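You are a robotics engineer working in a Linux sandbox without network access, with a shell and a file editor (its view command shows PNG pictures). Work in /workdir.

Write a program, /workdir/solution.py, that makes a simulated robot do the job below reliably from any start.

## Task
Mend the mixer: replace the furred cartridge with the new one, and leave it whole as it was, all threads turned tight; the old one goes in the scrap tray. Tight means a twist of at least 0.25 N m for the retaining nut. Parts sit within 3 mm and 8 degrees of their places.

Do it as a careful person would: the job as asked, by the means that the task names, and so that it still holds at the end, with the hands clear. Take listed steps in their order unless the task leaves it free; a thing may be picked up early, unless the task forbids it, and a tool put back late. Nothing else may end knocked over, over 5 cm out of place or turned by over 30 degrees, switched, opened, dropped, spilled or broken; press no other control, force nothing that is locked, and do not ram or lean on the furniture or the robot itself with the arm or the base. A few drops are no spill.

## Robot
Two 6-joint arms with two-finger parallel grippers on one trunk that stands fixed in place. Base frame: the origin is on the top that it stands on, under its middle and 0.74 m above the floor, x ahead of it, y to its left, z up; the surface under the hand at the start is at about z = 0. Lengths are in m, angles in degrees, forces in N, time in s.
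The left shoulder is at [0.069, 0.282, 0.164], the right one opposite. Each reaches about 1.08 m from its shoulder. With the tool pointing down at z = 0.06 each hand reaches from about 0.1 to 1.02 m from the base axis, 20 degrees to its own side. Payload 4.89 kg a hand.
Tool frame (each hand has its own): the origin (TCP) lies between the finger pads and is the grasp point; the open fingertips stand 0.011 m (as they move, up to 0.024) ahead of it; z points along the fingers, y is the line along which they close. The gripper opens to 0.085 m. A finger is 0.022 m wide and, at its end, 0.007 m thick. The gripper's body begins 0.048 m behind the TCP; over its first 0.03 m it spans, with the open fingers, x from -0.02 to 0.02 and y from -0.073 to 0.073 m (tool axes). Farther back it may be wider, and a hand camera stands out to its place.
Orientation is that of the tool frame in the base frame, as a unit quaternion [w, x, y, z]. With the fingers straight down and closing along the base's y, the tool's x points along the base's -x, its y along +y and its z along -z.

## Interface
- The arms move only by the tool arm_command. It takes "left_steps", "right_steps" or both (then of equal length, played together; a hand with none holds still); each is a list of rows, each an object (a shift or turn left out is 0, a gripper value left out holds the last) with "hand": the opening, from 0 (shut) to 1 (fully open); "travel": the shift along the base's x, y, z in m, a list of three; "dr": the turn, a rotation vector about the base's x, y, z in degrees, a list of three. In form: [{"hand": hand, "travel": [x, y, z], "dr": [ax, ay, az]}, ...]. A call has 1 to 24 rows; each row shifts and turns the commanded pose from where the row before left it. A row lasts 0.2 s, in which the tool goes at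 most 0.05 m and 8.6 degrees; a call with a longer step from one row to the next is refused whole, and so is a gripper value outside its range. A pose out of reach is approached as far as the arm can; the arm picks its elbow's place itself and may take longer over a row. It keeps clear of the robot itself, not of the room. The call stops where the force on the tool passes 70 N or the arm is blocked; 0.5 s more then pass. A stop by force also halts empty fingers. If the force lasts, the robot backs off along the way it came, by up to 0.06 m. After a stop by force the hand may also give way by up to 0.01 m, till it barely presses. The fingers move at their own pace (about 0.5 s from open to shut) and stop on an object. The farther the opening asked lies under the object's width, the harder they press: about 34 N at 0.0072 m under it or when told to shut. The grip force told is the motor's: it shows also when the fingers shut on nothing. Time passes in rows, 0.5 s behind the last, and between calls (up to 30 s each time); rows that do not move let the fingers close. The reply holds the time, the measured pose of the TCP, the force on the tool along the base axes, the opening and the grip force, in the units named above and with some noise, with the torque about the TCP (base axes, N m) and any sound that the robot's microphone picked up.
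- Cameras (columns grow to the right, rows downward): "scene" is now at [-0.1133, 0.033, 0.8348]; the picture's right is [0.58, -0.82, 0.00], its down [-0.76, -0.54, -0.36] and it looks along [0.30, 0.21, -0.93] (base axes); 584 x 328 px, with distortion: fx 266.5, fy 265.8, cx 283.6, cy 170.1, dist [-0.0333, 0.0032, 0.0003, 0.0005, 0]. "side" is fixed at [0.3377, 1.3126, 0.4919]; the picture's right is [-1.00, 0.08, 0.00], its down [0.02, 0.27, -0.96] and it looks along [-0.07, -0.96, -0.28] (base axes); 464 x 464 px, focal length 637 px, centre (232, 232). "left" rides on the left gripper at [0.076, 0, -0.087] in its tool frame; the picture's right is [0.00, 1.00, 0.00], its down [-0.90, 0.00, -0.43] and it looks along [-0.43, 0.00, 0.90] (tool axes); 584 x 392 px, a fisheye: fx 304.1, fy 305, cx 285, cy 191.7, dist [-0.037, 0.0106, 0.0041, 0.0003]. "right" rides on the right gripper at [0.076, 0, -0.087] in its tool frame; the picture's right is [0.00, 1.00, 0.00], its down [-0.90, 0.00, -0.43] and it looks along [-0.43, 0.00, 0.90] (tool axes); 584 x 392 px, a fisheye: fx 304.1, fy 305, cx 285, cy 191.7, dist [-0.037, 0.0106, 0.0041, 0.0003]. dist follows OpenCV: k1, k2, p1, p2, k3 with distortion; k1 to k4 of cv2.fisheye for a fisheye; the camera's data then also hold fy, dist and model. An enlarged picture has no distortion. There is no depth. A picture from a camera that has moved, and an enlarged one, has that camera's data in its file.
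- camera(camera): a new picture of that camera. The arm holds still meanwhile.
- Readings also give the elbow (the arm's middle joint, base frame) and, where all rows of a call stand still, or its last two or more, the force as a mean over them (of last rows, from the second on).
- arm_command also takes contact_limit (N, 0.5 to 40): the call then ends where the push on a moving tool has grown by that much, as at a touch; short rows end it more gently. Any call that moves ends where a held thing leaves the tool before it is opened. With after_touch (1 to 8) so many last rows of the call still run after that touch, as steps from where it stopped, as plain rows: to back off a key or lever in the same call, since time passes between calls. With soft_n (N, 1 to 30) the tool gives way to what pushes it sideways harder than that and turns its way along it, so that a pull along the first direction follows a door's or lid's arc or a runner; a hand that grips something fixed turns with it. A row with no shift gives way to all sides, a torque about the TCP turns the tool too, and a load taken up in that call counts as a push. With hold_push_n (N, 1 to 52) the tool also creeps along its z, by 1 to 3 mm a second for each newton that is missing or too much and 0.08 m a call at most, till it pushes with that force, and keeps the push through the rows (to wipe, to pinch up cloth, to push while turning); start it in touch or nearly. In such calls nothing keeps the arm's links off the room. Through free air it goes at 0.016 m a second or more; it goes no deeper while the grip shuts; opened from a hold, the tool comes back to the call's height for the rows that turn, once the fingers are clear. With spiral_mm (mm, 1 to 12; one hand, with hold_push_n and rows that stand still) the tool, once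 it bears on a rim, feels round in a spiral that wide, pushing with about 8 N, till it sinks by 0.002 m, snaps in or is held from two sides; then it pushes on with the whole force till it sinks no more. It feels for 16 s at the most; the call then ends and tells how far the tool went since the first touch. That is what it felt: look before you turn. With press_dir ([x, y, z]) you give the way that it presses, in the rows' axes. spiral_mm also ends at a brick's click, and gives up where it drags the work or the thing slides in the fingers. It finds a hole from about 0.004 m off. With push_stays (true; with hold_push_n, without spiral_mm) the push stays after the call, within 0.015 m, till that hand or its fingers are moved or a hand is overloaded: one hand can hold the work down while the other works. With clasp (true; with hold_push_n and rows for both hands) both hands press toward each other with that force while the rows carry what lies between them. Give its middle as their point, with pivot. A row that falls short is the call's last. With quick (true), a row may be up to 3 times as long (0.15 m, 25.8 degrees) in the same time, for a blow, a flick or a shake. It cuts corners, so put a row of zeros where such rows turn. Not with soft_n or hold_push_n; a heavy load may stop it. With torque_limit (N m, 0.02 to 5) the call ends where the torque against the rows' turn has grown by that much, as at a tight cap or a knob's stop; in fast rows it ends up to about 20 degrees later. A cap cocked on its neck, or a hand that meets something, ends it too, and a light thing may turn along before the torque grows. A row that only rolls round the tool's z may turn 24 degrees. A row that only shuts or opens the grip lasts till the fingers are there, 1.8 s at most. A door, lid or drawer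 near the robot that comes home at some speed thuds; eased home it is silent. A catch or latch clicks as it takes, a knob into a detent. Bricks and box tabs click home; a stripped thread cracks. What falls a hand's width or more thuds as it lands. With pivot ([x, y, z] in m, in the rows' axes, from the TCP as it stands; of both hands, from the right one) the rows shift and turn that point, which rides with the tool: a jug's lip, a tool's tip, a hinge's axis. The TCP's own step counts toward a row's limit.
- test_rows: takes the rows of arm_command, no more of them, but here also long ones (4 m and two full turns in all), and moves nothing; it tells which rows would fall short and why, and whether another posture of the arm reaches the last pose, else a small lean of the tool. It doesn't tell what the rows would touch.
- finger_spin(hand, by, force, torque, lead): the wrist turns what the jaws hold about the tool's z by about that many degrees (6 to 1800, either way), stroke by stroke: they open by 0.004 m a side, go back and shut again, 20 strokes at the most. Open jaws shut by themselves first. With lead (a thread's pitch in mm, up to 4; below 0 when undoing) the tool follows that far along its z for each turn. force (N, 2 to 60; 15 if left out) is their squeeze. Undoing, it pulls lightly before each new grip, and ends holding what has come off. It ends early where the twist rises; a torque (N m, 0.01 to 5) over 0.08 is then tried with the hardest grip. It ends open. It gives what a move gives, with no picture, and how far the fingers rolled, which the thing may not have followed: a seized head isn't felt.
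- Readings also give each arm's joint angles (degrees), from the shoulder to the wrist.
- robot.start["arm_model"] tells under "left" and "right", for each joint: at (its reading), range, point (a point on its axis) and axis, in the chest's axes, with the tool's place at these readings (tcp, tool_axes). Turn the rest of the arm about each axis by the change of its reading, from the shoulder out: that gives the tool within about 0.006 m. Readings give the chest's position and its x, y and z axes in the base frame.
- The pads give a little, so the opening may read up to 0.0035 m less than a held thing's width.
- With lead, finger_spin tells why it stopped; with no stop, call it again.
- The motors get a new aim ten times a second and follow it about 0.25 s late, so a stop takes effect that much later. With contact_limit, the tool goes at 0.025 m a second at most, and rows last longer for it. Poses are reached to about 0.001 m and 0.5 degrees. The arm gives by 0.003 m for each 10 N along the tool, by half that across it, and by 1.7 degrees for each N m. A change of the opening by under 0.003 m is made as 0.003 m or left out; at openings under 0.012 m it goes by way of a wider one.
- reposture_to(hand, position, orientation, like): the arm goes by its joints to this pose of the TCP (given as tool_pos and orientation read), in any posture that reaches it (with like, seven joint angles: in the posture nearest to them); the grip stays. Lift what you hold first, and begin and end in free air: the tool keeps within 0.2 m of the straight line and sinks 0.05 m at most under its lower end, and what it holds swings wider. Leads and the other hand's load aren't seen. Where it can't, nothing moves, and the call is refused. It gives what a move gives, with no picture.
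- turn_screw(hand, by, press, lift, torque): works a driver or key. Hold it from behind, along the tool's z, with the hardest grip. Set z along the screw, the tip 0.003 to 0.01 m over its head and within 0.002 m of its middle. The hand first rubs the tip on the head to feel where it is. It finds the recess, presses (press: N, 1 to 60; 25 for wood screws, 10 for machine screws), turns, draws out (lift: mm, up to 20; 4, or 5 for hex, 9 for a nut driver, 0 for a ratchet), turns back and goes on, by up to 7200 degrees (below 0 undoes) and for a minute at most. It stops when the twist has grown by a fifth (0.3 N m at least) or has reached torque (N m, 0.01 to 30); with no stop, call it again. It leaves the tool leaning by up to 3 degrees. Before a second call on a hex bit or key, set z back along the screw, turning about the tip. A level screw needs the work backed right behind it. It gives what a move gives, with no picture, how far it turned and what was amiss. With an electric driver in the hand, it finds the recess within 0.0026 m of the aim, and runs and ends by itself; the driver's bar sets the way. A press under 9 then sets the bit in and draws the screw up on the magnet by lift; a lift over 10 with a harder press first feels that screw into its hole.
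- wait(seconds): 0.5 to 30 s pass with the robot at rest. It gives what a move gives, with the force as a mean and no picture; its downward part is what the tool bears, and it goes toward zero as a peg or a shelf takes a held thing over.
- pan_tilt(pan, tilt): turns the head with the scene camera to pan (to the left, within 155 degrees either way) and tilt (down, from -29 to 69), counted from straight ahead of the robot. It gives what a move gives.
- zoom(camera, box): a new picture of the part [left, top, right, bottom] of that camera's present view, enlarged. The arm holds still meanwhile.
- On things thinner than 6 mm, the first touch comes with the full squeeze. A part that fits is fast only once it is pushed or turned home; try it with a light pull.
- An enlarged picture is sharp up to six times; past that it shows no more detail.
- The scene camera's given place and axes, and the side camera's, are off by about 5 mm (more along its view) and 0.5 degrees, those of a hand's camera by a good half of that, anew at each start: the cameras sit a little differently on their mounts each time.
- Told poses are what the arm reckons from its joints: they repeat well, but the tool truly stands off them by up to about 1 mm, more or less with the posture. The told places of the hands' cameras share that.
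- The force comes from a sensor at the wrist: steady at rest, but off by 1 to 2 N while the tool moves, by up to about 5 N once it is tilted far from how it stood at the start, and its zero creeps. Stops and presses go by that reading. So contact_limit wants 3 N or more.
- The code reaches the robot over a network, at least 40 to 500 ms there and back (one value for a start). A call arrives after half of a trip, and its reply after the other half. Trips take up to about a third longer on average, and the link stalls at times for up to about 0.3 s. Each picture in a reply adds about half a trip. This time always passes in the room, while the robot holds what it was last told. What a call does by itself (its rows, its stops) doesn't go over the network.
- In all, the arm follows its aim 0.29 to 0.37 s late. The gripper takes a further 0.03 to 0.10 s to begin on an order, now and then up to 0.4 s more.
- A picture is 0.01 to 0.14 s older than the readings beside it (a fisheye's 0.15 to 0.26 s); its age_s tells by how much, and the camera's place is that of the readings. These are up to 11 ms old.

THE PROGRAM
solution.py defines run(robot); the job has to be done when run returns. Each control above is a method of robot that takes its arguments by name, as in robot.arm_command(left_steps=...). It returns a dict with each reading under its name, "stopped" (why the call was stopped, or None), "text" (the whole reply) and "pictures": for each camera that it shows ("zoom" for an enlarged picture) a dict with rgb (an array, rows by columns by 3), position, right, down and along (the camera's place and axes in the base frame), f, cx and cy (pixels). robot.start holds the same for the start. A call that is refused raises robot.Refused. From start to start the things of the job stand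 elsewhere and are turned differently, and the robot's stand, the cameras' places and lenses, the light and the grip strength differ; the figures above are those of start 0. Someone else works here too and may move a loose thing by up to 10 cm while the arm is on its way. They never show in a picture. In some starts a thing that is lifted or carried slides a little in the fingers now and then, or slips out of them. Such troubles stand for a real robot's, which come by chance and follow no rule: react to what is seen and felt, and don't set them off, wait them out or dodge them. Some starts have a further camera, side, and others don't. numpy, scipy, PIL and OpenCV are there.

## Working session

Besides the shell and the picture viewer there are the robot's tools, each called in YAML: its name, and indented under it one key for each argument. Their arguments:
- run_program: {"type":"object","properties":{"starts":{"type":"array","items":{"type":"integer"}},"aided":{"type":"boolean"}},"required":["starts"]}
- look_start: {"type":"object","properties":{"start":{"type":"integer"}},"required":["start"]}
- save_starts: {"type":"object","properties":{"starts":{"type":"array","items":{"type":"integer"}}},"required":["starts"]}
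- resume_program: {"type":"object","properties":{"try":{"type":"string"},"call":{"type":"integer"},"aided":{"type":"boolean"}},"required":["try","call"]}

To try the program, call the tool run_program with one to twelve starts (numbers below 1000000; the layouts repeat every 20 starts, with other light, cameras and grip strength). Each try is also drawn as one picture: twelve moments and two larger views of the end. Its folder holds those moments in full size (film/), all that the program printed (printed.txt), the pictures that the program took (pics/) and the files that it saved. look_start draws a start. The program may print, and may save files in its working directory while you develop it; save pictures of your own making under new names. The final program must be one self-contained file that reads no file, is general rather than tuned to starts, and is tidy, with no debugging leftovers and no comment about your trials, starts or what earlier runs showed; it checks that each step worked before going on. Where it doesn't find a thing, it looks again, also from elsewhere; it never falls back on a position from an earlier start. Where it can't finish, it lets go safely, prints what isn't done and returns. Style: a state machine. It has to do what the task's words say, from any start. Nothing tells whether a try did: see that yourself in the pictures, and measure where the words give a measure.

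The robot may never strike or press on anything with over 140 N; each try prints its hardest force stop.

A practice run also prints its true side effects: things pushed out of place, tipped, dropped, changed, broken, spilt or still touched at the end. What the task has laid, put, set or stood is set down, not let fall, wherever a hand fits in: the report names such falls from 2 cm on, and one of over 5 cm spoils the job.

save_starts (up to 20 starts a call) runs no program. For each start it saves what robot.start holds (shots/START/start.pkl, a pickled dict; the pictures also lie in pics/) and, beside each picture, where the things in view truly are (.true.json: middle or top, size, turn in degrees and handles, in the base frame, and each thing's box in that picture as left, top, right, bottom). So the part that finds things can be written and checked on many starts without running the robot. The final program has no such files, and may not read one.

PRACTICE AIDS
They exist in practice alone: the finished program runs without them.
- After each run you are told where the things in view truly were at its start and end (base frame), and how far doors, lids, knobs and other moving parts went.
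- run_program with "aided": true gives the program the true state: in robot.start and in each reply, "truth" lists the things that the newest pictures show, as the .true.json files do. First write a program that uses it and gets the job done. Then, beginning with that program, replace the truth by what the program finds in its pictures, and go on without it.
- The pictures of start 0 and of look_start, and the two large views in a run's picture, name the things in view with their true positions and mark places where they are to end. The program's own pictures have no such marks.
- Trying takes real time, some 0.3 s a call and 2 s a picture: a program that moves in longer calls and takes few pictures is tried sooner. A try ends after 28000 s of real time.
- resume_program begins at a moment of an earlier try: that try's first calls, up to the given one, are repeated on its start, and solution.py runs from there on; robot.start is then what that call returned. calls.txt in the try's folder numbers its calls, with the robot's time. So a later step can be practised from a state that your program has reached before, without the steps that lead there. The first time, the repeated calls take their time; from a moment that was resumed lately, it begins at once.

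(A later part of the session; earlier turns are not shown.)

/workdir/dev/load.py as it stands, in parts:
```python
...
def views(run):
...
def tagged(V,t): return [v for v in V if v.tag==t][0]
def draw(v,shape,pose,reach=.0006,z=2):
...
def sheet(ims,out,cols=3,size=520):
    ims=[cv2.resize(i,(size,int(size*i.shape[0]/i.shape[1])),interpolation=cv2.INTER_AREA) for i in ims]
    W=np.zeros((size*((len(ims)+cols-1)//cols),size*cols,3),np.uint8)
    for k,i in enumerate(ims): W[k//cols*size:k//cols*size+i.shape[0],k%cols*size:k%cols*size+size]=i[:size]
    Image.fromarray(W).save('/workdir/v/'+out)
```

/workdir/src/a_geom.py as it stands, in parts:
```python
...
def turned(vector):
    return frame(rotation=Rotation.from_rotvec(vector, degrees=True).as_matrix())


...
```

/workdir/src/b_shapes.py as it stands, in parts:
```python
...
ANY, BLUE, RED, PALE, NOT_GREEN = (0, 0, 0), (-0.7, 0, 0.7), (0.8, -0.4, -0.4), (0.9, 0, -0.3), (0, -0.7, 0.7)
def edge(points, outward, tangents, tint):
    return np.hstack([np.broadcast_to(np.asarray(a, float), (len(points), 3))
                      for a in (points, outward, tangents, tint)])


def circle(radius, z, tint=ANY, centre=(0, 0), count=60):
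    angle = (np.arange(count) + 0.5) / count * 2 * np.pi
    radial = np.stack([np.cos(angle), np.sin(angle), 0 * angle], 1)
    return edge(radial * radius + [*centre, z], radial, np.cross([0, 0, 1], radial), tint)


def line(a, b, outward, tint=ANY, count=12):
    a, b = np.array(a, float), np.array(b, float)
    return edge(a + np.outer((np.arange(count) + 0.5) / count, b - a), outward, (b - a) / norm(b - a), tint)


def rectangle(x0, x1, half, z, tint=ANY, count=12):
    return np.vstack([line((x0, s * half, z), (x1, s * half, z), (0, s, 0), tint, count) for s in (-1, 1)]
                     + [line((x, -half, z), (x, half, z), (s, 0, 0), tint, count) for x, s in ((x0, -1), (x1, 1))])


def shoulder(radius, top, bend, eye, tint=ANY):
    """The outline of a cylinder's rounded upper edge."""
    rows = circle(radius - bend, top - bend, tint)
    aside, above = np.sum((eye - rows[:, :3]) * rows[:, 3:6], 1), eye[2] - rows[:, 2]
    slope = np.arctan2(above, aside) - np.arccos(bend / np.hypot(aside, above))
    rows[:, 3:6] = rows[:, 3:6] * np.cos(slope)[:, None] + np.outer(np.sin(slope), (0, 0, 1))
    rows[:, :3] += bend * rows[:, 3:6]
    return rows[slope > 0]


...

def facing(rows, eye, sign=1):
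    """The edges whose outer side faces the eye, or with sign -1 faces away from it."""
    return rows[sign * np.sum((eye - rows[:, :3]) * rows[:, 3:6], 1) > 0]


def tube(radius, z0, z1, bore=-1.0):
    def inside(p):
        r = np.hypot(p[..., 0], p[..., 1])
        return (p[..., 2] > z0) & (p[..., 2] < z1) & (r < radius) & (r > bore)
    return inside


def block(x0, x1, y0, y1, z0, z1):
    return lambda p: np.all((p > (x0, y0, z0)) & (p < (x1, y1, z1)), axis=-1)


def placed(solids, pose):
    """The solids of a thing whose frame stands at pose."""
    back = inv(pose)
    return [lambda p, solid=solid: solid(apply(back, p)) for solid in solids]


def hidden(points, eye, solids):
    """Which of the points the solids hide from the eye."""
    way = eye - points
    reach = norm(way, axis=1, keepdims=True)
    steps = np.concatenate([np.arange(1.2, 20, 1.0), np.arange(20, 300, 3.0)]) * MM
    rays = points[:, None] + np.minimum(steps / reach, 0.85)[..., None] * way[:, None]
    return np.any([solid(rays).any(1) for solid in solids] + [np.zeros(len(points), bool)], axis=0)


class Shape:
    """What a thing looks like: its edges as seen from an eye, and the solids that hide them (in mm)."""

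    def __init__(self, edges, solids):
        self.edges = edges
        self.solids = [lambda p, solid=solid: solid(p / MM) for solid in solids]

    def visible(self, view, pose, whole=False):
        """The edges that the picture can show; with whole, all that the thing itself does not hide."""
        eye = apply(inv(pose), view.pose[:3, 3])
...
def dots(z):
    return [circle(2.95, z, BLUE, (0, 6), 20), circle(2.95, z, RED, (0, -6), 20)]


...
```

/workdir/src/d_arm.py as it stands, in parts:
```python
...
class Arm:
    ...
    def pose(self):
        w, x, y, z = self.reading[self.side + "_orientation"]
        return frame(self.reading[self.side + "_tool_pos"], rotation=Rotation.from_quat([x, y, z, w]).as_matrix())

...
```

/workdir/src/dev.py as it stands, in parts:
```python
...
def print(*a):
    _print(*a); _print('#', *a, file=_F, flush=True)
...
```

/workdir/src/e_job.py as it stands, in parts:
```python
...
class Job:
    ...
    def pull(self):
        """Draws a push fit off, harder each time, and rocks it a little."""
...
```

run_program:
  starts: [2,3,4,7,8,9,10,11]
  aided: true

```text
start 2: the program ran to its end; ended at 50 s after 38 calls; force stops 0; side effects: none; picture: runs/027_start2/film.png
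truly, at the start (base frame, m): guest room mixer middle [0.23, 0.138, 0.064], turned -102.0 degrees; new cartridge middle [0.26, 0.36, 0.038], turned -55.0 degrees; dome cover middle [0.253, 0.133, 0.131], turned -102.0 degrees; tap lever middle [0.22, 0.141, 0.167], turned -102.0 degrees; scrap top [0.321, -0.116, 0.004], turned -107.0 degrees; mixer leaflet middle [0.585, 0.418, 0.133], turned -92.0 degrees; scrap tray middle [0.321, -0.116, 0.015], turned -107.0 degrees; plant bay light switch middle [0.46, -0.455, 0.344], turned to 18.0 degrees (shut 0.0, open 18.0)
truly, at the end (base frame, m): guest room mixer middle [0.23, 0.138, 0.064], turned -102.0 degrees; new cartridge middle [0.26, 0.36, 0.038], turned -55.0 degrees; dome cover middle [0.253, 0.133, 0.131], turned -102.0 degrees; tap lever middle [0.182, 0.377, 0.024], turned 85.0 degrees; furred cartridge middle [0.252, 0.134, 0.133], turned -102.0 degrees; scrap top [0.321, -0.116, 0.004], turned -107.0 degrees; spares tray middle [0.26, 0.361, 0.006], turned -55.0 degrees; mixer leaflet middle [0.585, 0.418, 0.133], turned -92.0 degrees
truly, parts that move: plant bay light switch turns from 0 (shut) to 18 (open) degrees: 18 at the start, 18 to 18 on the way, 18 at the end
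<run_path>.Trouble: the right arm fell short

start 3: the program ran to its end; ended at 177 s after 129 calls; force stops 0; side effects: none; picture: runs/027_start3/film.png
truly, at the start (base frame, m): guest room mixer middle [0.187, 0.075, 0.064], turned -146.0 degrees; new cartridge middle [0.313, 0.3, 0.038], turned -94.0 degrees; dome cover middle [0.201, 0.055, 0.131], turned -146.0 degrees; tap lever middle [0.182, 0.083, 0.167], turned -146.0 degrees; scrap top [0.32, -0.199, 0.004], turned -115.0 degrees; plant bay light switch middle [0.46, -0.455, 0.344], turned to 18.0 degrees (shut 0.0, open 18.0); scrap tray middle [0.32, -0.199, 0.015], turned -115.0 degrees; mixer leaflet middle [0.601, 0.358, 0.133], turned -90.0 degrees
truly, at the end (base frame, m): guest room mixer middle [0.187, 0.074, 0.064], turned -147.0 degrees; new cartridge middle [0.313, 0.3, 0.038], turned -94.0 degrees; retaining nut middle [0.296, 0.138, 0.011], turned 105.0 degrees; dome cover middle [0.386, 0.191, 0.016], turned 33.0 degrees; tap lever middle [0.329, -0.067, 0.012], turned -141.0 degrees; furred cartridge middle [0.183, 0.052, 0.146], turned -99.0 degrees; scrap top [0.32, -0.199, 0.004], turned -115.0 degrees; spares tray middle [0.315, 0.3, 0.006], turned -94.0 degrees; scrap tray middle [0.32, -0.199, 0.015], turned -115.0 degrees; shampoo miniature middle [0.0, -0.26, 0.009], turned -91.0 degrees
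truly, parts that move: plant bay light switch turns from 0 (shut) to 18 (open) degrees: 18 at the start, 18 to 18 on the way, 18 at the end
lever at [-173.  -39.   12.] tilt 176
dome at [  11. -230.   16.] tilt 180
nut at [  17. -126.   11.] tilt 0
ring at [-25. -56.  18.] tilt 180
old cartridge at [  8.  16. 146.] tilt 66

start 4: the program ran to its end; ended at 35 s after 26 calls; force stops 0; side effects: none; picture: runs/027_start4/film.png
truly, at the start (base frame, m): guest room mixer middle [0.256, 0.053, 0.064], turned -76.0 degrees; new cartridge middle [0.302, 0.371, 0.038], turned -82.0 degrees; dome cover middle [0.279, 0.058, 0.131], turned -76.0 degrees; tap lever middle [0.246, 0.05, 0.167], turned -76.0 degrees; scrap top [0.326, -0.187, 0.004], turned -108.0 degrees; plant bay light switch middle [0.46, -0.455, 0.344], turned to 18.0 degrees (shut 0.0, open 18.0); mixer leaflet middle [0.588, 0.357, 0.133], turned -92.0 degrees; scrap tray middle [0.326, -0.187, 0.015], turned -108.0 degrees
truly, at the end (base frame, m): guest room mixer middle [0.256, 0.053, 0.064], turned -76.0 degrees; new cartridge middle [0.302, 0.371, 0.038], turned -82.0 degrees; dome cover middle [0.279, 0.058, 0.131], turned -76.0 degrees; tap lever middle [0.246, 0.05, 0.167], turned -76.0 degrees; scrap top [0.326, -0.187, 0.004], turned -108.0 degrees; scrap tray middle [0.326, -0.187, 0.015], turned -108.0 degrees; spares tray middle [0.303, 0.371, 0.006], turned -82.0 degrees; mixer leaflet middle [0.588, 0.357, 0.133], turned -92.0 degrees; tape carton middle [0.26, -0.36, 0.021], turned -79.0 degrees
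truly, parts that move: plant bay light switch turns from 0 (shut) to 18 (open) degrees: 18 at the start, 18 to 18 on the way, 18 at the end
<run_path>.Trouble: the lever is stuck

start 7: the program ran to its end; ended at 163 s after 112 calls; force stops 0; side effects: none; picture: runs/027_start7/film.png
truly, at the start (base frame, m): guest room mixer middle [0.223, 0.057, 0.064], turned -95.0 degrees; new cartridge middle [0.281, 0.402, 0.038], turned -75.0 degrees; dome cover middle [0.247, 0.055, 0.131], turned -95.0 degrees; tap lever middle [0.214, 0.058, 0.167], turned -95.0 degrees; scrap top [0.309, -0.146, 0.004], turned -56.0 degrees; plant bay light switch middle [0.46, -0.455, 0.344], turned to 18.0 degrees (shut 0.0, open 18.0); mixer leaflet middle [0.557, 0.447, 0.133], turned -94.0 degrees; scrap tray middle [0.309, -0.146, 0.015], turned -56.0 degrees; spares tray middle [0.282, 0.402, 0.006], turned -75.0 degrees
truly, at the end (base frame, m): guest room mixer middle [0.223, 0.056, 0.064], turned -95.0 degrees; new cartridge middle [0.281, 0.402, 0.038], turned -75.0 degrees; thrust ring middle [0.247, 0.055, 0.133], turned -96.0 degrees; retaining nut middle [0.328, 0.009, 0.02], turned -79.0 degrees; dome cover middle [0.306, 0.203, 0.016], turned 79.0 degrees; tap lever middle [0.229, 0.254, 0.016], turned -83.0 degrees; furred cartridge middle [0.246, 0.054, 0.133], turned -95.0 degrees; scrap top [0.309, -0.146, 0.004], turned -56.0 degrees; scrap tray middle [0.309, -0.146, 0.015], turned -56.0 degrees; spares tray middle [0.282, 0.402, 0.006], turned -75.0 degrees
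truly, parts that move: plant bay light switch turns from 0 (shut) to 18 (open) degrees: 18 at the start, 18 to 18 on the way, 18 at the end
lever at [  37. -196.   16.] tilt 0
dome at [ -44. -152.   16.] tilt 180
nut at [-84.  39.  20.] tilt 156
ring at [  1.   1. 133.] tilt 0

start 8: the program ran to its end; ended at 137 s after 94 calls; force stops 0; side effects: none; picture: runs/027_start8/film.png
truly, at the start (base frame, m): guest room mixer middle [0.194, 0.119, 0.064], turned -63.0 degrees; new cartridge middle [0.269, 0.339, 0.038], turned -75.0 degrees; dome cover middle [0.215, 0.13, 0.131], turned -63.0 degrees; tap lever middle [0.185, 0.115, 0.167], turned -63.0 degrees; scrap top [0.251, -0.149, 0.004], turned -90.0 degrees; mixer leaflet middle [0.53, 0.336, 0.133], turned -92.0 degrees
truly, at the end (base frame, m): guest room mixer middle [0.194, 0.119, 0.064], turned -63.0 degrees; new cartridge middle [0.269, 0.339, 0.038], turned -75.0 degrees; thrust ring middle [0.215, 0.13, 0.133], turned -73.0 degrees; retaining nut middle [0.214, 0.134, 0.139], turned -120.0 degrees; dome cover middle [0.26, 0.078, 0.03], turned -73.0 degrees; tap lever middle [0.455, -0.173, 0.016], turned -55.0 degrees; furred cartridge middle [0.214, 0.13, 0.133], turned -63.0 degrees; scrap top [0.251, -0.149, 0.004], turned -90.0 degrees; spares tray middle [0.27, 0.339, 0.006], turned -75.0 degrees; scrap tray middle [0.251, -0.149, 0.015], turned -90.0 degrees; mixer leaflet middle [0.53, 0.336, 0.133], turned -92.0 degrees
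truly, parts that move: plant bay light switch turns from 0 (shut) to 18 (open) degrees: 18 at the start, 18 to 18 on the way, 18 at the end
lever at [-75. 380.  16.] tilt 0
dome at [-16.  67.  30.] tilt 0
nut at [ -0.  -4. 139.] tilt 18

start 9: the program ran to its end; ended at 143 s after 94 calls; force stops 0; side effects: mx nut on the floor; picture: runs/027_start9/film.png
truly, at the start (base frame, m): guest room mixer middle [0.198, 0.141, 0.064], turned -109.0 degrees; new cartridge middle [0.278, 0.386, 0.038], turned -114.0 degrees; dome cover middle [0.221, 0.133, 0.131], turned -109.0 degrees; tap lever middle [0.189, 0.144, 0.167], turned -109.0 degrees; scrap top [0.305, -0.125, 0.004], turned -122.0 degrees; mixer leaflet middle [0.554, 0.389, 0.133], turned -89.0 degrees; plant bay light switch middle [0.46, -0.455, 0.344], turned to 18.0 degrees (shut 0.0, open 18.0)
truly, at the end (base frame, m): guest room mixer middle [0.198, 0.141, 0.064], turned -109.0 degrees; new cartridge middle [0.278, 0.386, 0.038], turned -114.0 degrees; thrust ring middle [0.22, 0.133, 0.133], turned -109.0 degrees; retaining nut middle [0.933, 1.196, -0.716], turned 100.0 degrees; dome cover middle [0.377, 0.109, 0.016], turned -90.0 degrees; tap lever middle [0.251, 0.225, 0.016], turned -123.0 degrees; furred cartridge middle [0.22, 0.134, 0.133], turned -109.0 degrees; scrap top [0.305, -0.125, 0.004], turned -122.0 degrees; mixer leaflet middle [0.554, 0.389, 0.133], turned -89.0 degrees
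truly, parts that move: plant bay light switch turns from 0 (shut) to 18 (open) degrees: 18 at the start, 18 to 18 on the way, 18 at the end
lever at [  0. -96.  16.] tilt 34
dome at [-103.   -3.   16.] tilt 0
<run_path>.Trouble: the right arm fell short

start 10: the program ran to its end; ended at 154 s after 97 calls; force stops 0; side effects: none; picture: runs/027_start10/film.png
truly, at the start (base frame, m): guest room mixer middle [0.187, 0.034, 0.064], turned -62.0 degrees; new cartridge middle [0.235, 0.283, 0.038], turned -88.0 degrees; dome cover middle [0.208, 0.045, 0.131], turned -62.0 degrees; tap lever middle [0.179, 0.029, 0.167], turned -62.0 degrees; scrap top [0.279, -0.214, 0.004], turned -74.0 degrees; plant bay light switch middle [0.41, -0.505, 0.344], turned to 18.0 degrees (shut 0.0, open 18.0); mixer leaflet middle [0.435, 0.408, 0.133], turned -89.0 degrees
truly, at the end (base frame, m): guest room mixer middle [0.187, 0.034, 0.064], turned -62.0 degrees; new cartridge middle [0.235, 0.283, 0.038], turned -88.0 degrees; thrust ring middle [0.208, 0.045, 0.133], turned -62.0 degrees; retaining nut middle [0.216, 0.05, 0.151], turned -94.0 degrees; dome cover middle [0.293, 0.025, 0.03], turned -33.0 degrees; tap lever middle [0.241, -0.044, 0.016], turned -61.0 degrees; furred cartridge middle [0.207, 0.045, 0.133], turned -62.0 degrees; scrap top [0.279, -0.214, 0.004], turned -74.0 degrees; spares tray middle [0.236, 0.283, 0.006], turned -88.0 degrees; scrap tray middle [0.279, -0.214, 0.015], turned -74.0 degrees; mixer leaflet middle [0.435, 0.408, 0.133], turned -89.0 degrees
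truly, parts that move: plant bay light switch turns from 0 (shut) to 18 (open) degrees: 18 at the start, 18 to 18 on the way, 18 at the end
lever at [14. 94. 16.] tilt 32
dome at [-65.  58.  30.] tilt 180
nut at [ -9.  -1. 151.] tilt 45

start 11: the program ran to its end; ended at 88 s after 57 calls; force stops 0; side effects: none; picture: runs/027_start11/film.png
truly, at the start (base frame, m): guest room mixer middle [0.22, 0.069, 0.064], turned -122.0 degrees; new cartridge middle [0.275, 0.292, 0.038], turned -97.0 degrees; dome cover middle [0.24, 0.056, 0.131], turned -122.0 degrees; tap lever middle [0.211, 0.074, 0.167], turned -122.0 degrees; scrap top [0.372, -0.158, 0.004], turned -101.0 degrees; plant bay light switch middle [0.46, -0.455, 0.344], turned to 18.0 degrees (shut 0.0, open 18.0); mixer leaflet middle [0.522, 0.439, 0.133], turned -78.0 degrees; scrap tray middle [0.372, -0.158, 0.015], turned -101.0 degrees
truly, at the end (base frame, m): guest room mixer middle [0.22, 0.069, 0.064], turned -122.0 degrees; new cartridge middle [0.275, 0.292, 0.038], turned -97.0 degrees; thrust ring middle [0.24, 0.056, 0.133], turned -122.0 degrees; retaining nut middle [0.24, 0.056, 0.13], turned -122.0 degrees; dome cover middle [0.24, 0.056, 0.133], turned -120.0 degrees; tap lever middle [0.293, 0.192, 0.012], turned 75.0 degrees; furred cartridge middle [0.239, 0.057, 0.133], turned -122.0 degrees; scrap top [0.372, -0.158, 0.004], turned -101.0 degrees; spares tray middle [0.277, 0.292, 0.006], turned -97.0 degrees; scrap tray middle [0.372, -0.158, 0.015], turned -101.0 degrees
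truly, parts that move: plant bay light switch turns from 0 (shut) to 18 (open) degrees: 18 at the start, 18 to 18 on the way, 18 at the end
lever at [  29. -143.   12.] tilt 176
dome at [  1.  -0. 133.] tilt 0
```

```bash
cd /workdir; grep -h '^# drop\|^# .* at \[' runs/027_start*/trace.txt | cut -c1-90; tail -32 runs/027_start4/trace.txt | grep -v '^ *File\|^ *[~^]' | cut -c1-200
```

```text
# drop lever row 9 z 0.153 ['thud']
# lever at [14. 94. 16.] tilt 32
# drop dome row 2 z 0.185 ['thud']
# dome at [-65.  58.  30.] tilt 180
# drop nut row 2 z 0.2 []
# nut at [ -9.  -1. 151.] tilt 45
# drop lever row 3 z 0.183 ['thud']
# lever at [  29. -143.   12.] tilt 176
# drop dome row 0 z 0.204 ['pop']
# dome at [  1.  -0. 133.] tilt 0
# drop lever row 1 z 0.202 ['thud']
# drop lever row 2 z 0.196 ['pop']
# lever at [-173.  -39.   12.] tilt 176
# drop dome row 2 z 0.204 ['thud']
# dome at [  11. -230.   16.] tilt 180
# drop nut row 11 z 0.096 ['thud']
# nut at [  17. -126.   11.] tilt 0
# drop ring row 3 z 0.18 ['thud']
# ring at [-25. -56.  18.] tilt 180
# drop old cartridge row 1 z 0.233 []
# old cartridge at [  8.  16. 146.] tilt 66
# drop lever row 7 z 0.202 ['thud']
# lever at [  37. -196.   16.] tilt 0
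# drop dome row 2 z 0.186 ['thud']
# dome at [ -44. -152.   16.] tilt 180
# drop nut row 4 z 0.2 ['thud']
# nut at [-84.  39.  20.] tilt 156
# drop ring row 1 z 0.2 []
# ring at [  1.   1. 133.] tilt 0
# drop lever row 2 z 0.199 ['thud']
# lever at [-75. 380.  16.] tilt 0
# drop dome row 7 z 0.186 ['thud']
# dome at [-16.  67.  30.] tilt 0
# drop nut row 1 z 0.2 []
# nut at [ -0.  -4. 139.] tilt 18
# drop lever row 3 z 0.152 ['thud']
# lever at [  0. -96.  16.] tilt 34
# drop dome row 3 z 0.138 ['thud']
# dome at [-103.   -3.   16.] tilt 0
# drop nut row 3 z 0.2 []
  14 zoom camera=right box=[166.16  21.11 379.67 247.01]
# cal 0.94 [ 0.2 -1.  -0.4] [ 0.15  0.1  -0.  ] [ 0.2788  0.0581 -0.    ] -165.9
  15 arm_com r n=4 d=[0. 0. 0.] r=[ 0.  0. 72.]   -> t=23.6 p=[0.2818, 0.0574, 0.2494] j6=35.4 F=[0.2, 0.3, 0.4] M=[-0.04, 0.03, 0.0] w=0.0851 g=0.0
  16 arm_com r n=3 d=[ -2.9   0.8 -14.4] r=[-0.4 -0.1 -0.6]   -> t=25.0 p=[0.2801, 0.0584, 0.2351] j6=36.4 F=[0.4, 0.2, 0.4] M=[-0.03, 0.04, 0.01] w=0.0851 g=0.1
  17 zoom camera=right box=[199.58  18.64 370.9  200.31]
#   mixer 1.0 [-0.47  0.21  0.21] -0.01
  18 zoom camera=right box=[209.73 128.47 359.56 264.44]
#   seated 0.99 [-0.26  0.11 -0.48] [ 0.3 -0.1 -0.4]
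  19 arm_com r n=1 d=[ -0.7  -0.3 -16.1] r=[ 0.1 -0.2 -0.2] [64.0]  -> t=26.6 p=[0.2786, 0.0575, 0.2193] j6=37.1 F=[0.1, 0.2, 0.1] M=[-0.02, 0.0, 0.02] w=0.0644 g=0.0
        true mixer leaflet [0.588, 0.357, 0.133] yaw -92.0 tilt 0
  20 arm_com r n=9 d=[  0.8   0.6 -42.7] r=[0.1 0.4 0.4]  contact_limit=8 -> t=29.3 p=[0.2796, 0.0585, 0.1774] j6=36.3 F=[0.7, -0.1, 0.6] M=[0.02, 0.1, 0.0] w=0.0644 g=0.1
        true tape carton [0.26, -0.36, 0.021] yaw -79.0 tilt 0
  21 arm_com r n=1 d=[0 0 0] r=[0 0 0] [38.0]  -> t=30.6 p=[0.2798, 0.0582, 0.1776] j6=36.3 F=[1.3, -1.4, 1.4] M=[-0.05, 0.05, -0.01] w=0.0481 g=41.0
  22 arm_com r n=4 d=[0. 0. 3.] r=[0. 0. 0.]   -> t=32.2 p=[0.2798, 0.0583, 0.1776] j6=36.3 F=[1.9, -3.2, -3.3] M=[0.01, 0.07, 0.0] w=0.0481 g=40.9
#   pull -3.3 0.1776 []
  23 arm_com r n=7 d=[ 0.  0. 12.] r=[ 0. -0.  0.]  contact_limit=8 -> t=33.5 p=[0.2798, 0.0582, 0.1776] j6=36.3 F=[0.8, -0.6, 0.9] M=[-0.05, 0.09, 0.0] w=0.0481 g=40.7
        STOP stopped in row 3 (right hand): the force on the tool changed by as much as was asked; the commanded pose now lies on the row's line, as far along as the tool got
  24 arm_com r n=1 d=[0 0 0] r=[0 0 0] [64.1]  -> t=34.7 p=[0.2798, 0.0582, 0.1776] j6=36.3 F=[0.8, 0.2, 1.0] M=[-0.03, 0.12, 0.0] w=0.064 g=0.1
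# Traceback (most recent call last):
    try: _run(p)
    job.unfasten()
    raise Trouble(f"the {part.name} is stuck")
<run_path>.Trouble: the lever is stuck

# <run_path>.Trouble: the lever is stuck
  25 camera camera=right
  26 camera camera=scene
```

```bash
cd /workdir; python3 - <<'E'
exec(open('dev/load.py').read())
ims=[]
for s in (3,7,8,9,10,11):
    for v in views(f'027_start{s}'):
        if v.tag.startswith('drop') and v.tag.endswith('0.05'):
            im=np.array(Image.open(v.file).convert('RGB')); cv2.putText(im,f'{s} {v.tag[5:-5]}',(5,25),0,.8,(255,255,0),2); ims.append(im)
print(len(ims))
ims=[cv2.resize(i,(390,300),interpolation=cv2.INTER_AREA) for i in ims]
W=np.zeros((300*((len(ims)+3)//4),1560,3),np.uint8)
for k,i in enumerate(ims): W[k//4*300:k//4*300+300,k%4*390:k%4*390+390]=i
Image.fromarray(W).save('v/a.png')
E
```

```text
19
```

View /workdir/v/a.png

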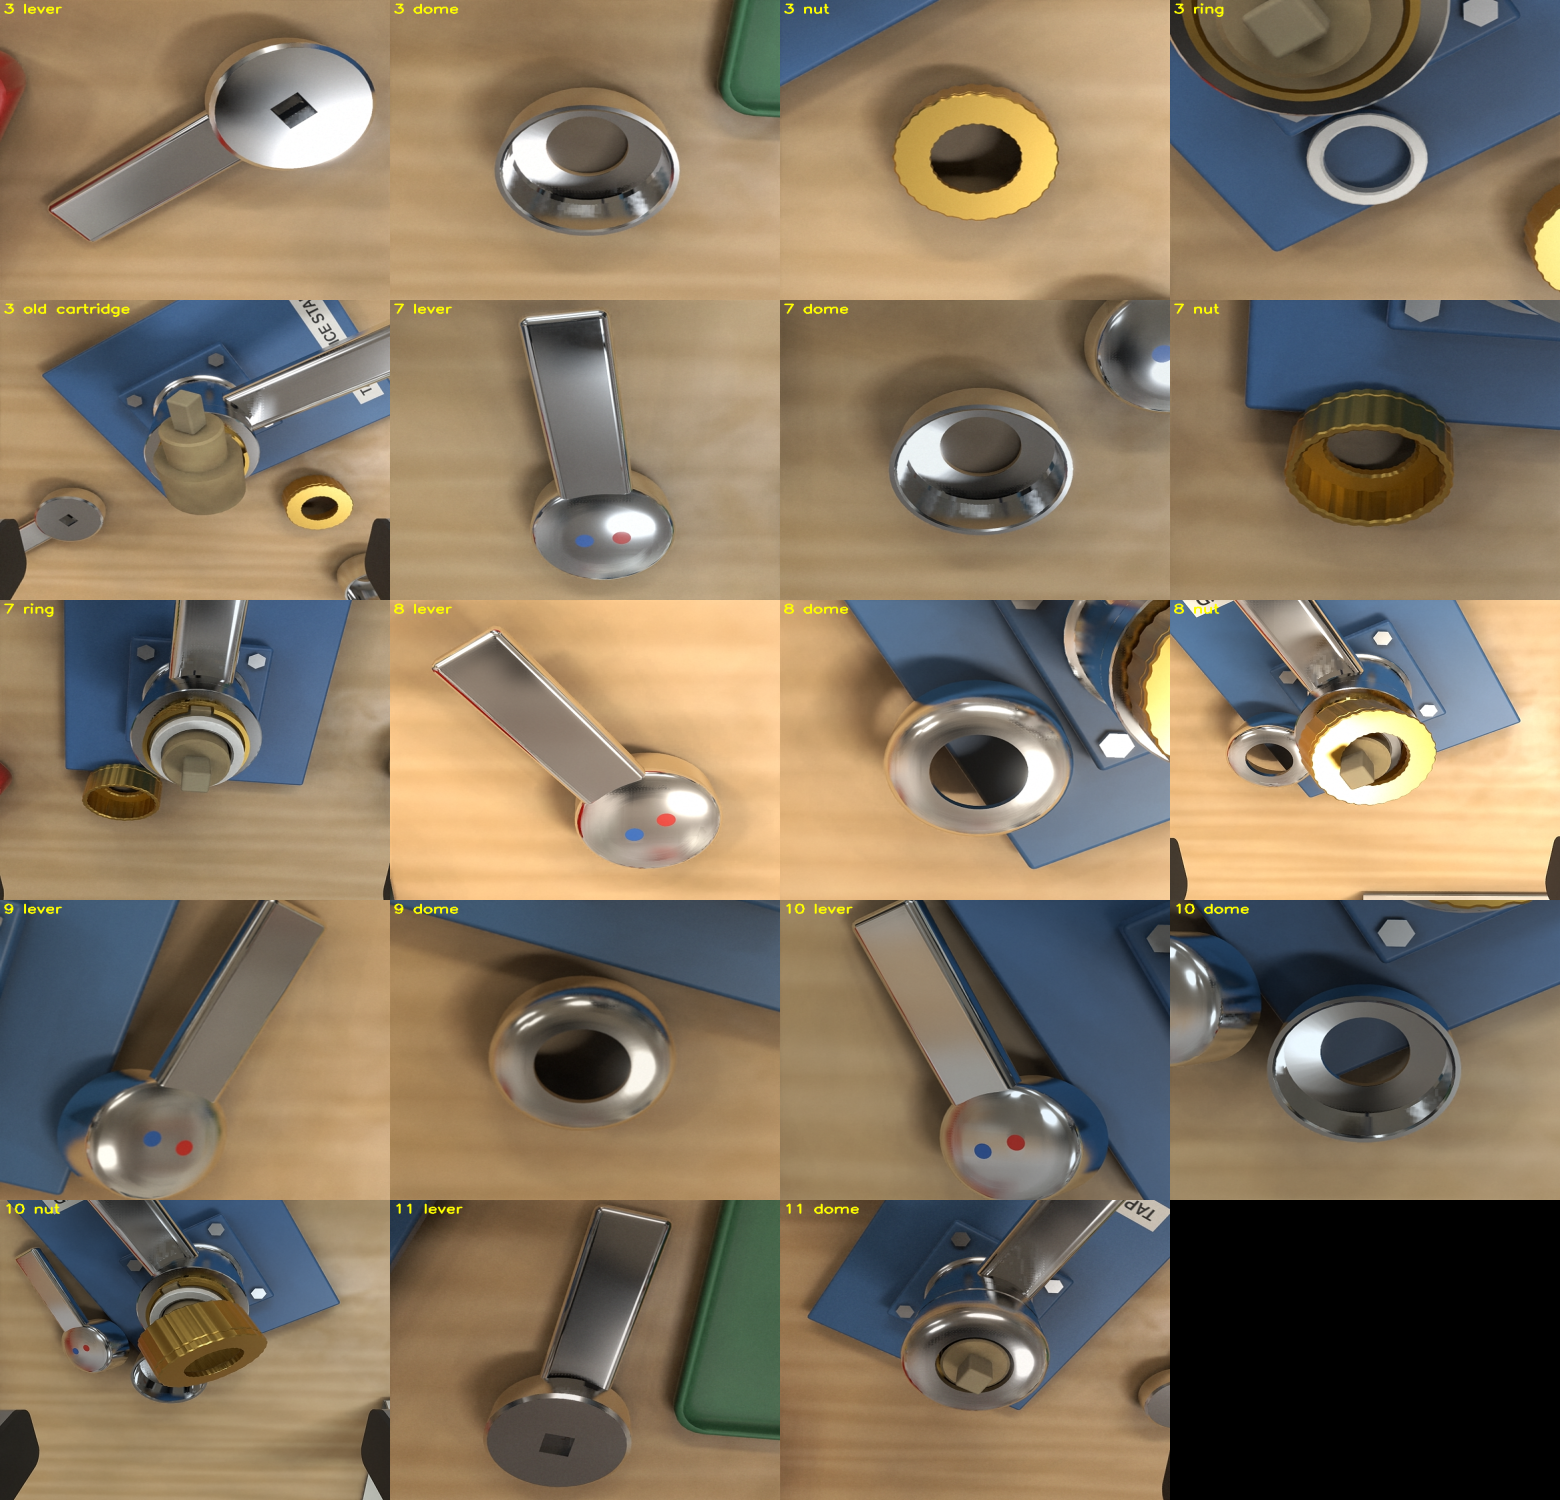

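```bash
cd /workdir
python3 - <<'E'
exec(open('dev/load.py').read())
ims=[]
for s in (2,3,7,8,9,10,11):
    V=views(f'027_start{s}'); b=tagged(V,'survey'); L=[v for v in V if v.tag.startswith('scene')]
    if not L: continue
    v=L[-1]
    a=np.log(b.rgb+12); c=np.log(v.rgb+12); d=c-a; d-=np.median(d.reshape(-1,3),0)
    m=norm(d,axis=-1)
    ims+= [v.rgb.astype(np.uint8), np.dstack([np.clip(m*500,0,255)]*3).astype(np.uint8)]
W=np.zeros((327*((len(ims)+3)//4),584*4,3),np.uint8)
for k,i in enumerate(ims): W[k//4*327:k//4*327+327,k%4*584:k%4*584+584]=i[:327]
Image.fromarray(W).resize((1750,int(W.shape[0]*1750/W.shape[1]))).save('v/a.png')
E
```

```text
(no output)
```

View /workdir/v/a.png

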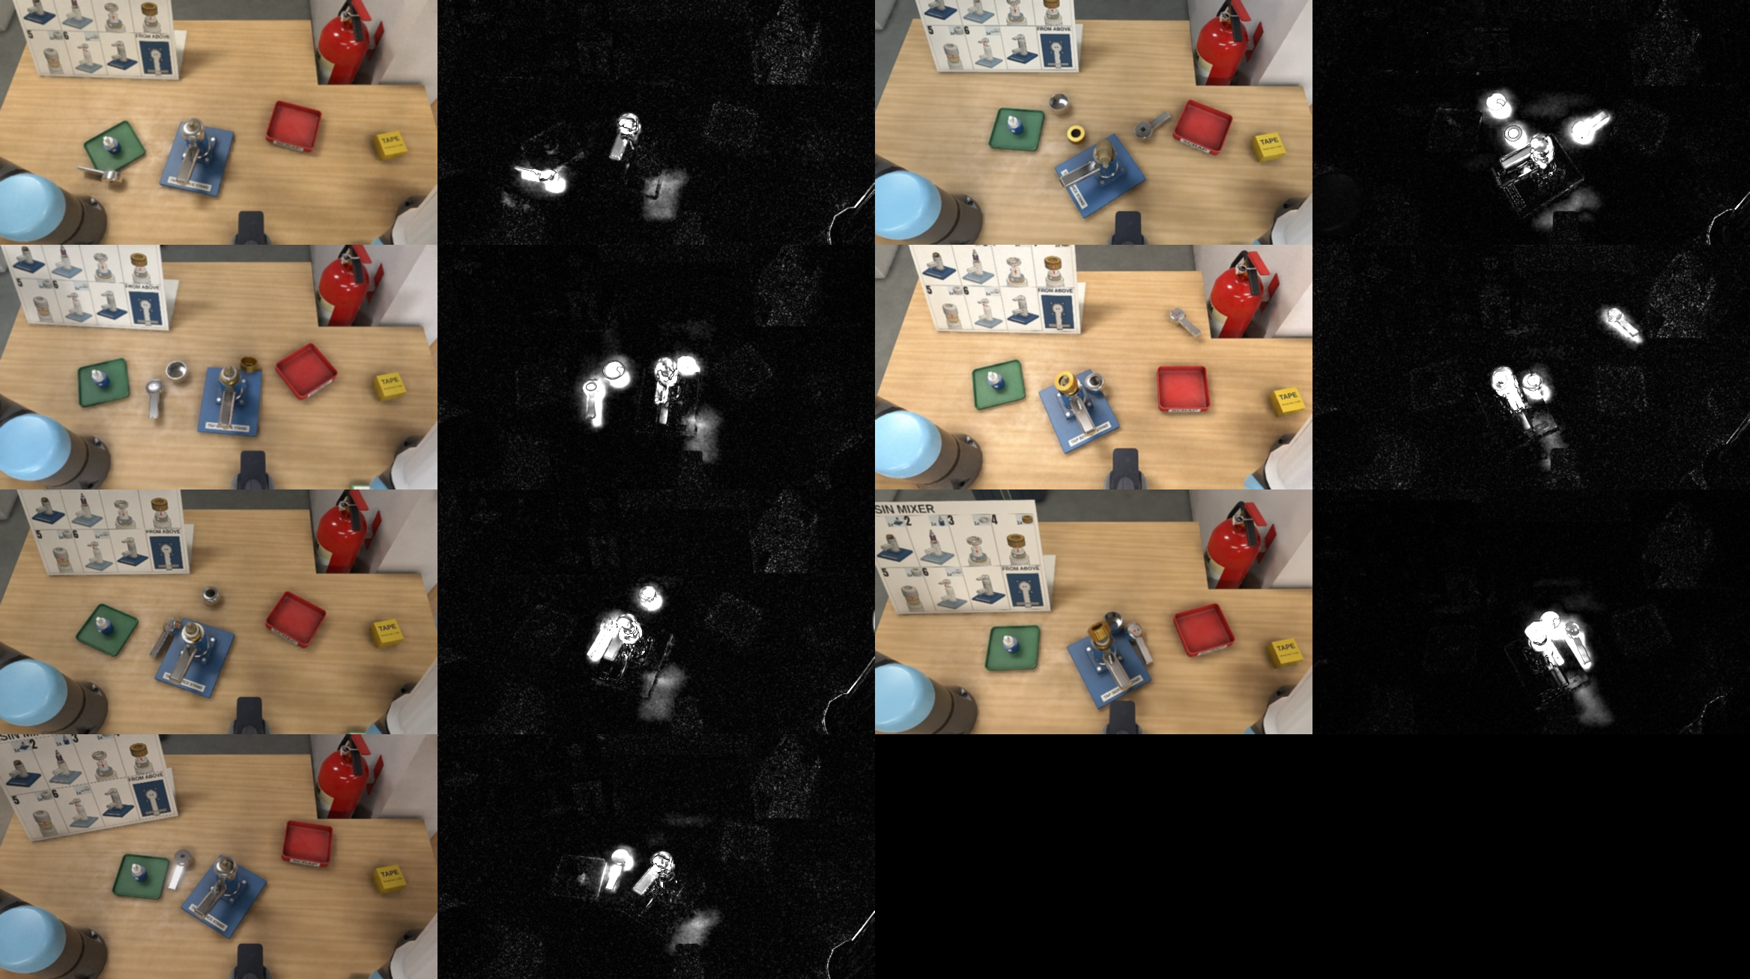

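```bash
cd /workdir; cat dev/geo4.py | head -70; python3 - <<'E'
import json,glob
seen={}
for s in range(20):
    T={}
    for f in glob.glob(f'/workdir/shots/{s}/pics/*.true.json'):
        for t in json.load(open(f))['things']: T[t['name']]=t
    g=lambda n,k='centre': T.get(n,{}).get(k)
    print(s,'leaf',g('mixer leaflet'),g('mixer leaflet','yaw'),'mix',g('dome cover'),'new',g('new cartridge'),'scrap',g('scrap tray'),'sw',(g('plant bay light switch') or [0,0])[1],[ (n[:8],t.get('centre'),t.get('size')) for n,t in T.items() if 'exting' in n])
E
```

```text
from load import *
from scipy.optimize import least_squares
from scipy.sparse import lil_matrix
RUNS=sys.argv[2].split(',')
VV=[views(r) for r in RUNS]
def M_ring(g): return Shape(lambda e:[facing(circle(g['r'],g['z']),e,-1),facing(circle(g['r'],g['z0']),e),facing(circle(g['ri'],g['zi'],count=48),e),facing(circle(g['ri'],g['zi0'],count=48),e,-1)],[])
def M_nut(g): return Shape(lambda e:[facing(circle(g['r'],g['z']),e,-1),facing(circle(g['r'],g['z0']),e),circle(g['ri'],g['zi'],count=48)],[])
def M_dome(g): return Shape(lambda e:[shoulder(g['r'],g['z'],g['b'],e),facing(circle(g['r0'],g['z0']),e),circle(g['ri'],g['zi'],count=60),flanks(g['r0'],2,20,e)],[])
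def M_lever(g): return Shape(lambda e:[shoulder(g['r'],g['z'],g['b'],e),circle(g['dr'],g['dz'],BLUE,(0,g['dy']),20),circle(g['dr'],g['dz'],RED,(0,-g['dy']),20)],[])
def M_old(g): return Shape(lambda e:[facing(circle(g['r'],g['z']),e,-1),facing(circle(g['r'],g['z0']),e),circle(g['n'],g['nz'],count=48),rectangle(-g['s'],g['s'],g['s'],g['sz'],count=4)],CARTRIDGE)
def M_new(g): return Shape(lambda e:[circle(g['r'],g['z'],NOT_GREEN),circle(g['n0'],g['z'],PALE,count=48),circle(g['n'],g['nz'],count=48),rectangle(-g['s'],g['s'],g['s'],g['sz'],count=6),
   line((19.5,-3,g['lz']),(19.5,3,g['lz']),(1,0,0),PALE,8),*[line((19,s*g['lw'],23),(19,s*g['lw'],26),(0,s,0),PALE,6) for s in (-1,1)]],CARTRIDGE)
P=dict(ring=(M_ring,dict(r=17,z=7.9,z0=.8,ri=12.5,zi=7.7,zi0=1.2)),nut=(M_nut,dict(r=23.35,z=22.3,z0=.6,ri=13,zi=22.6)),
 dome=(M_dome,dict(r=26.4,r0=26.4,z=34,b=11,z0=.1,ri=13.5,zi=33)),lever=(M_lever,dict(r=24,z=25.3,b=8,dz=25.3,dy=6,dr=3)),old=(M_old,dict(r=17.5,z=30,z0=.3,n=12,nz=49,s=4.5,sz=67.8)),
 new=(M_new,dict(r=17.5,z=30.1,n0=12,n=12,nz=49.4,s=4.5,sz=67.8,lz=22,lw=3.87)))
ims=[]
for name in sys.argv[1].split(','):
    M,G=P[name];keys=list(G);items=[]
    for V in VV:
        lastheld=None
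        for i,v in enumerate(V):
            t=v.tag.split()
            if len(t)<2 or t[1]!=name: continue
            if t[0]=='seated':
                if name not in('old','new','lever'): v.blinds+=placed(SHAPES['new'].solids,frame((0,0,.099-v.meta['seat'][2,3]))@v.meta['seat'])
                items.append((v,v.meta['seat'],(.3,.3,.3,.1,.1,.5) if name!='ring' else (.6,.6,.3,.1,.1,.1)))
            if t[0]=='loose' and norm((v.meta['pose']-v.meta.get('around',v.meta['pose']))[:2,3])<.004: items.append((v,v.meta['pose'],(1,1,.2,.1,.1,1)))
            if t[0]=='held' and 'guess' in v.meta and not any(u.tag==v.tag for u in V[max(0,i-3):i]): items.append((v,v.meta['guess'],(.5,.5,.4,.2,.3,1)))
    n=len(items);k=len(keys)
    x=np.r_[[G[q] for q in keys],np.zeros(6*n)].astype(float);x0=x.copy();sig=np.r_[[1.5]*k,np.concatenate([i[2] for i in items])]
    for reach in (.0015,.001,.0008,.0006,.0006):
        sh=M(dict(zip(keys,x)));H=np.diag(sig**-2);b=(x-x0)/sig**2;qs=[]
        for j,(v,base,_) in enumerate(items):
            sl=np.r_[np.arange(k),k+6*j+np.arange(6)];y=x[sl];pose=base@nudge(y[k:])
            eye=apply(inv(pose),v.pose[:3,3]);E=np.vstack(sh.edges(eye/MM))*np.repeat([MM,1,1,1],3)
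            vis=~(hidden(E[:,:3],eye,sh.solids)|hidden(apply(pose,E[:,:3]),v.pose[:3,3],v.blinds))&v.shows(v.pixels(apply(pose,E[:,:3])))
            q,nn,w=match(v,pose,E,reach)
            def res(y):
                F=np.vstack(M(dict(zip(keys,y))).edges(eye/MM))[:,:3]*MM
                if len(F)!=len(E): return None
                return np.sum((v.pixels(apply(base@nudge(y[k:]),F))-q)*nn,1)/v.scale(pose[:3,3])/MM
            r=res(y);J=np.stack([(lambda a:(a-r)/1e-4 if a is not None else 0*r)(res(y+1e-4*u)) for u in np.eye(len(y))],1)
            W=w*vis/(1+(r/(350*reach))**2)**2*20/vis.sum()/.1**2
            H[np.ix_(sl,sl)]+=J.T@(W[:,None]*J);b[sl]+=J.T@(W*r);qs.append(np.sum((w>0)&vis&(abs(r)<.35))/vis.sum())
        x=x-np.linalg.solve(H,b)
    print(name,{q:round(v,2) for q,v in zip(keys,x.tolist())})
    sh=M(dict(zip(keys,x)))
    for kind in ('seated','loose','held'):
        D=[]
        for j,(v,base,_) in enumerate(items):
            if v.tag.startswith(kind):
                sp={'seated':(.3,.3,3,.5,.5,3),'loose':(2,2,.01,.01,.01,6),'held':(2,2,2,2,2,3)}[kind]
                p,q,_=fit([v],sh,base,sp,.002);d=inv(base)@p;D.append(np.r_[d[:3,3]*1000,rotation_between(np.eye(4),d),q])
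        if D: print('  ',kind,len(D),np.mean(D,0).round(2),np.std(D,0).round(2),'minq',np.min(D,0)[-1].round(2))
0 leaf [0.474, 0.396, 0.133] -90.0 mix [0.246, 0.104, 0.131] new [0.27, 0.379, 0.038] scrap [0.308, -0.1, 0.015] sw -0.455 []
1 leaf [0.497, 0.277, 0.133] -90.0 mix [0.257, 0.007, 0.131] new [0.205, 0.232, 0.038] scrap [0.25, -0.311, 0.015] sw -0.555 []
2 leaf [0.585, 0.418, 0.133] -92.0 mix [0.253, 0.133, 0.131] new [0.26, 0.36, 0.038] scrap [0.321, -0.116, 0.015] sw -0.455 []
3 leaf [0.601, 0.358, 0.133] -90.0 mix [0.201, 0.055, 0.131] new [0.313, 0.3, 0.038] scrap [0.32, -0.199, 0.015] sw -0.455 []
4 leaf [0.588, 0.357, 0.133] -92.0 mix [0.279, 0.058, 0.131] new [0.302, 0.371, 0.038] scrap [0.326, -0.187, 0.015] sw -0.455 []
5 leaf [0.557, 0.447, 0.133] -95.0 mix [0.223, 0.095, 0.131] new [0.308, 0.402, 0.038] scrap None sw -0.455 []
6 leaf [0.492, 0.42, 0.133] -93.0 mix [0.244, -0.014, 0.131] new [0.256, 0.309, 0.038] scrap [0.363, -0.214, 0.015] sw -0.505 []
7 leaf [0.557, 0.447, 0.133] -94.0 mix [0.247, 0.055, 0.131] new [0.281, 0.402, 0.038] scrap [0.309, -0.146, 0.015] sw -0.455 []
8 leaf [0.53, 0.336, 0.133] -92.0 mix [0.215, 0.13, 0.131] new [0.269, 0.339, 0.038] scrap None sw 0 []
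9 leaf [0.554, 0.389, 0.133] -89.0 mix [0.221, 0.133, 0.131] new [0.278, 0.386, 0.038] scrap None sw -0.455 []
10 leaf [0.435, 0.408, 0.133] -89.0 mix [0.208, 0.045, 0.131] new [0.235, 0.283, 0.038] scrap None sw -0.505 []
11 leaf [0.522, 0.439, 0.133] -78.0 mix [0.24, 0.056, 0.131] new [0.275, 0.292, 0.038] scrap [0.372, -0.158, 0.015] sw -0.455 []
12 leaf [0.483, 0.428, 0.133] -88.0 mix [0.26, 0.064, 0.131] new [0.267, 0.355, 0.038] scrap [0.332, -0.163, 0.015] sw -0.455 []
13 leaf [0.527, 0.449, 0.133] -94.0 mix [0.235, 0.089, 0.131] new [0.313, 0.37, 0.038] scrap [0.306, -0.173, 0.015] sw -0.455 []
14 leaf [0.52, 0.464, 0.133] -92.0 mix [0.266, 0.071, 0.131] new [0.27, 0.292, 0.038] scrap [0.347, -0.141, 0.015] sw -0.455 []
15 leaf [0.481, 0.33, 0.133] -87.0 mix [0.233, -0.029, 0.131] new [0.275, 0.291, 0.038] scrap None sw -0.555 []
16 leaf [0.539, 0.403, 0.133] -79.0 mix [0.207, 0.079, 0.131] new [0.322, 0.308, 0.038] scrap [0.307, -0.173, 0.015] sw -0.455 []
17 leaf [0.542, 0.403, 0.133] -84.0 mix [0.234, 0.057, 0.131] new [0.298, 0.361, 0.038] scrap [0.362, -0.216, 0.015] sw -0.505 []
18 leaf [0.512, 0.373, 0.133] -97.0 mix [0.26, 0.127, 0.131] new [0.273, 0.375, 0.038] scrap None sw 0 []
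19 leaf [0.524, 0.397, 0.133] -85.0 mix [0.228, 0.205, 0.131] new [0.317, 0.392, 0.038] scrap None sw 0 []
```

```bash
cd /workdir; cp -r src src_ctx3; python3 - <<'E'
import re
s=open('src/b_shapes.py').read()
old=s[s.index('def shoulder('):s.index('def tube(')]
new='''def facing(rows, eye, sign=1):
    """The edges whose outer side faces the eye, or with sign -1 faces away from it."""
    return rows[sign * np.sum((eye - rows[:, :3]) * rows[:, 3:6], 1) > 0]


def rim(radius, z, up, eye):
    """The outline of a cylinder's upper end, or with up -1 of its lower end."""
    return facing(circle(radius, z), eye, -up * np.sign(eye[2] - z))


def shoulder(radius, top, bend, eye):
    """The outline of a cylinder's rounded upper edge."""
    rows = circle(radius - bend, top - bend)
    aside, above = np.sum((eye - rows[:, :3]) * rows[:, 3:6], 1), eye[2] - rows[:, 2]
    slope = np.arctan2(above, aside) - np.sign(above) * np.arccos(bend / np.hypot(aside, above))
    rows[:, 3:6] = rows[:, 3:6] * np.cos(slope)[:, None] + np.outer(np.sin(slope), (0, 0, 1))
    rows[:, :3] += bend * rows[:, 3:6]
    return rows[slope > 0]


def flanks(radius, z0, z1, eye):
    """The outline of a cylinder's sides."""
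    aside = np.arccos(min(1.0, radius / np.hypot(*eye[:2])))
    count = int((z1 - z0) / 2.5 * np.hypot(*eye[:2]) / norm(eye)) + 1
    outward = [np.array([np.cos(a), np.sin(a), 0]) for a in np.arctan2(eye[1], eye[0]) + np.array([-aside, aside])]
    return np.vstack([line(out * radius + (0, 0, z0), out * radius + (0, 0, z1), out, ANY, count) for out in outward])


def bar(middle, half, rise, eye):
    """The outline of a box whose length rises by that angle."""
    arms, rows = turned((0, -rise, 0))[:3, :3].T * np.array(half)[:, None], []
    for along, one, other in (arms, arms[[1, 2, 0]], arms[[2, 0, 1]]):
        for a, b in ((one, other), (one, -other), (-one, other), (-one, -other)):
            at = middle + a + b
            if (a @ (eye - at) > 0) != (b @ (eye - at) > 0):
                rows.append(line(at - along, at + along, a / norm(a) + b / norm(b), ANY, int(norm(along) / 1.8) + 1))
    return np.vstack(rows)


'''
s=s.replace(old,new)
open('src/b_shapes.py','w').write(s)
E
cat > dev/geo5.py <<'E'
from load import *
def M(g): return Shape(lambda e:[shoulder(24,24.7,6.8,e),rim(24,g['z0'],-1,e),flanks(24,1,17,e),bar((g['xm'],0,g['zm']),(g['l'],g['w'],g['t']),g['rise'],e),*(dots(25.2) if e[2]>25 else [rectangle(-4.7,4.7,4.7,0,count=4)])],[tube(23.3,.8,20)])
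G=dict(z0=.3,xm=55,zm=23,l=37,w=13,t=4,rise=8)
ims=[]
V=views('026_start3'); 
v=tagged(V,'seated lever'); ims.append(draw(v,M(G),v.meta['pose']))
v=tagged(V,'loose lever'); ims.append(draw(v,M(G),v.meta['pose']))
seat=tagged(V,'seated lever').meta['seat']
for v in V:
    if v.tag=='cal':
        v.pose=v.pose@inv(inv(v.tool)@v.pose)@(inv(tagged(V,'seated lever').tool)@tagged(V,'seated lever').pose)
        ims.append(draw(v,M(G),seat))
sheet(ims[:4],'a.png',2,800)
E
cd dev; python3 geo5.py
```

```text
(no output)
```

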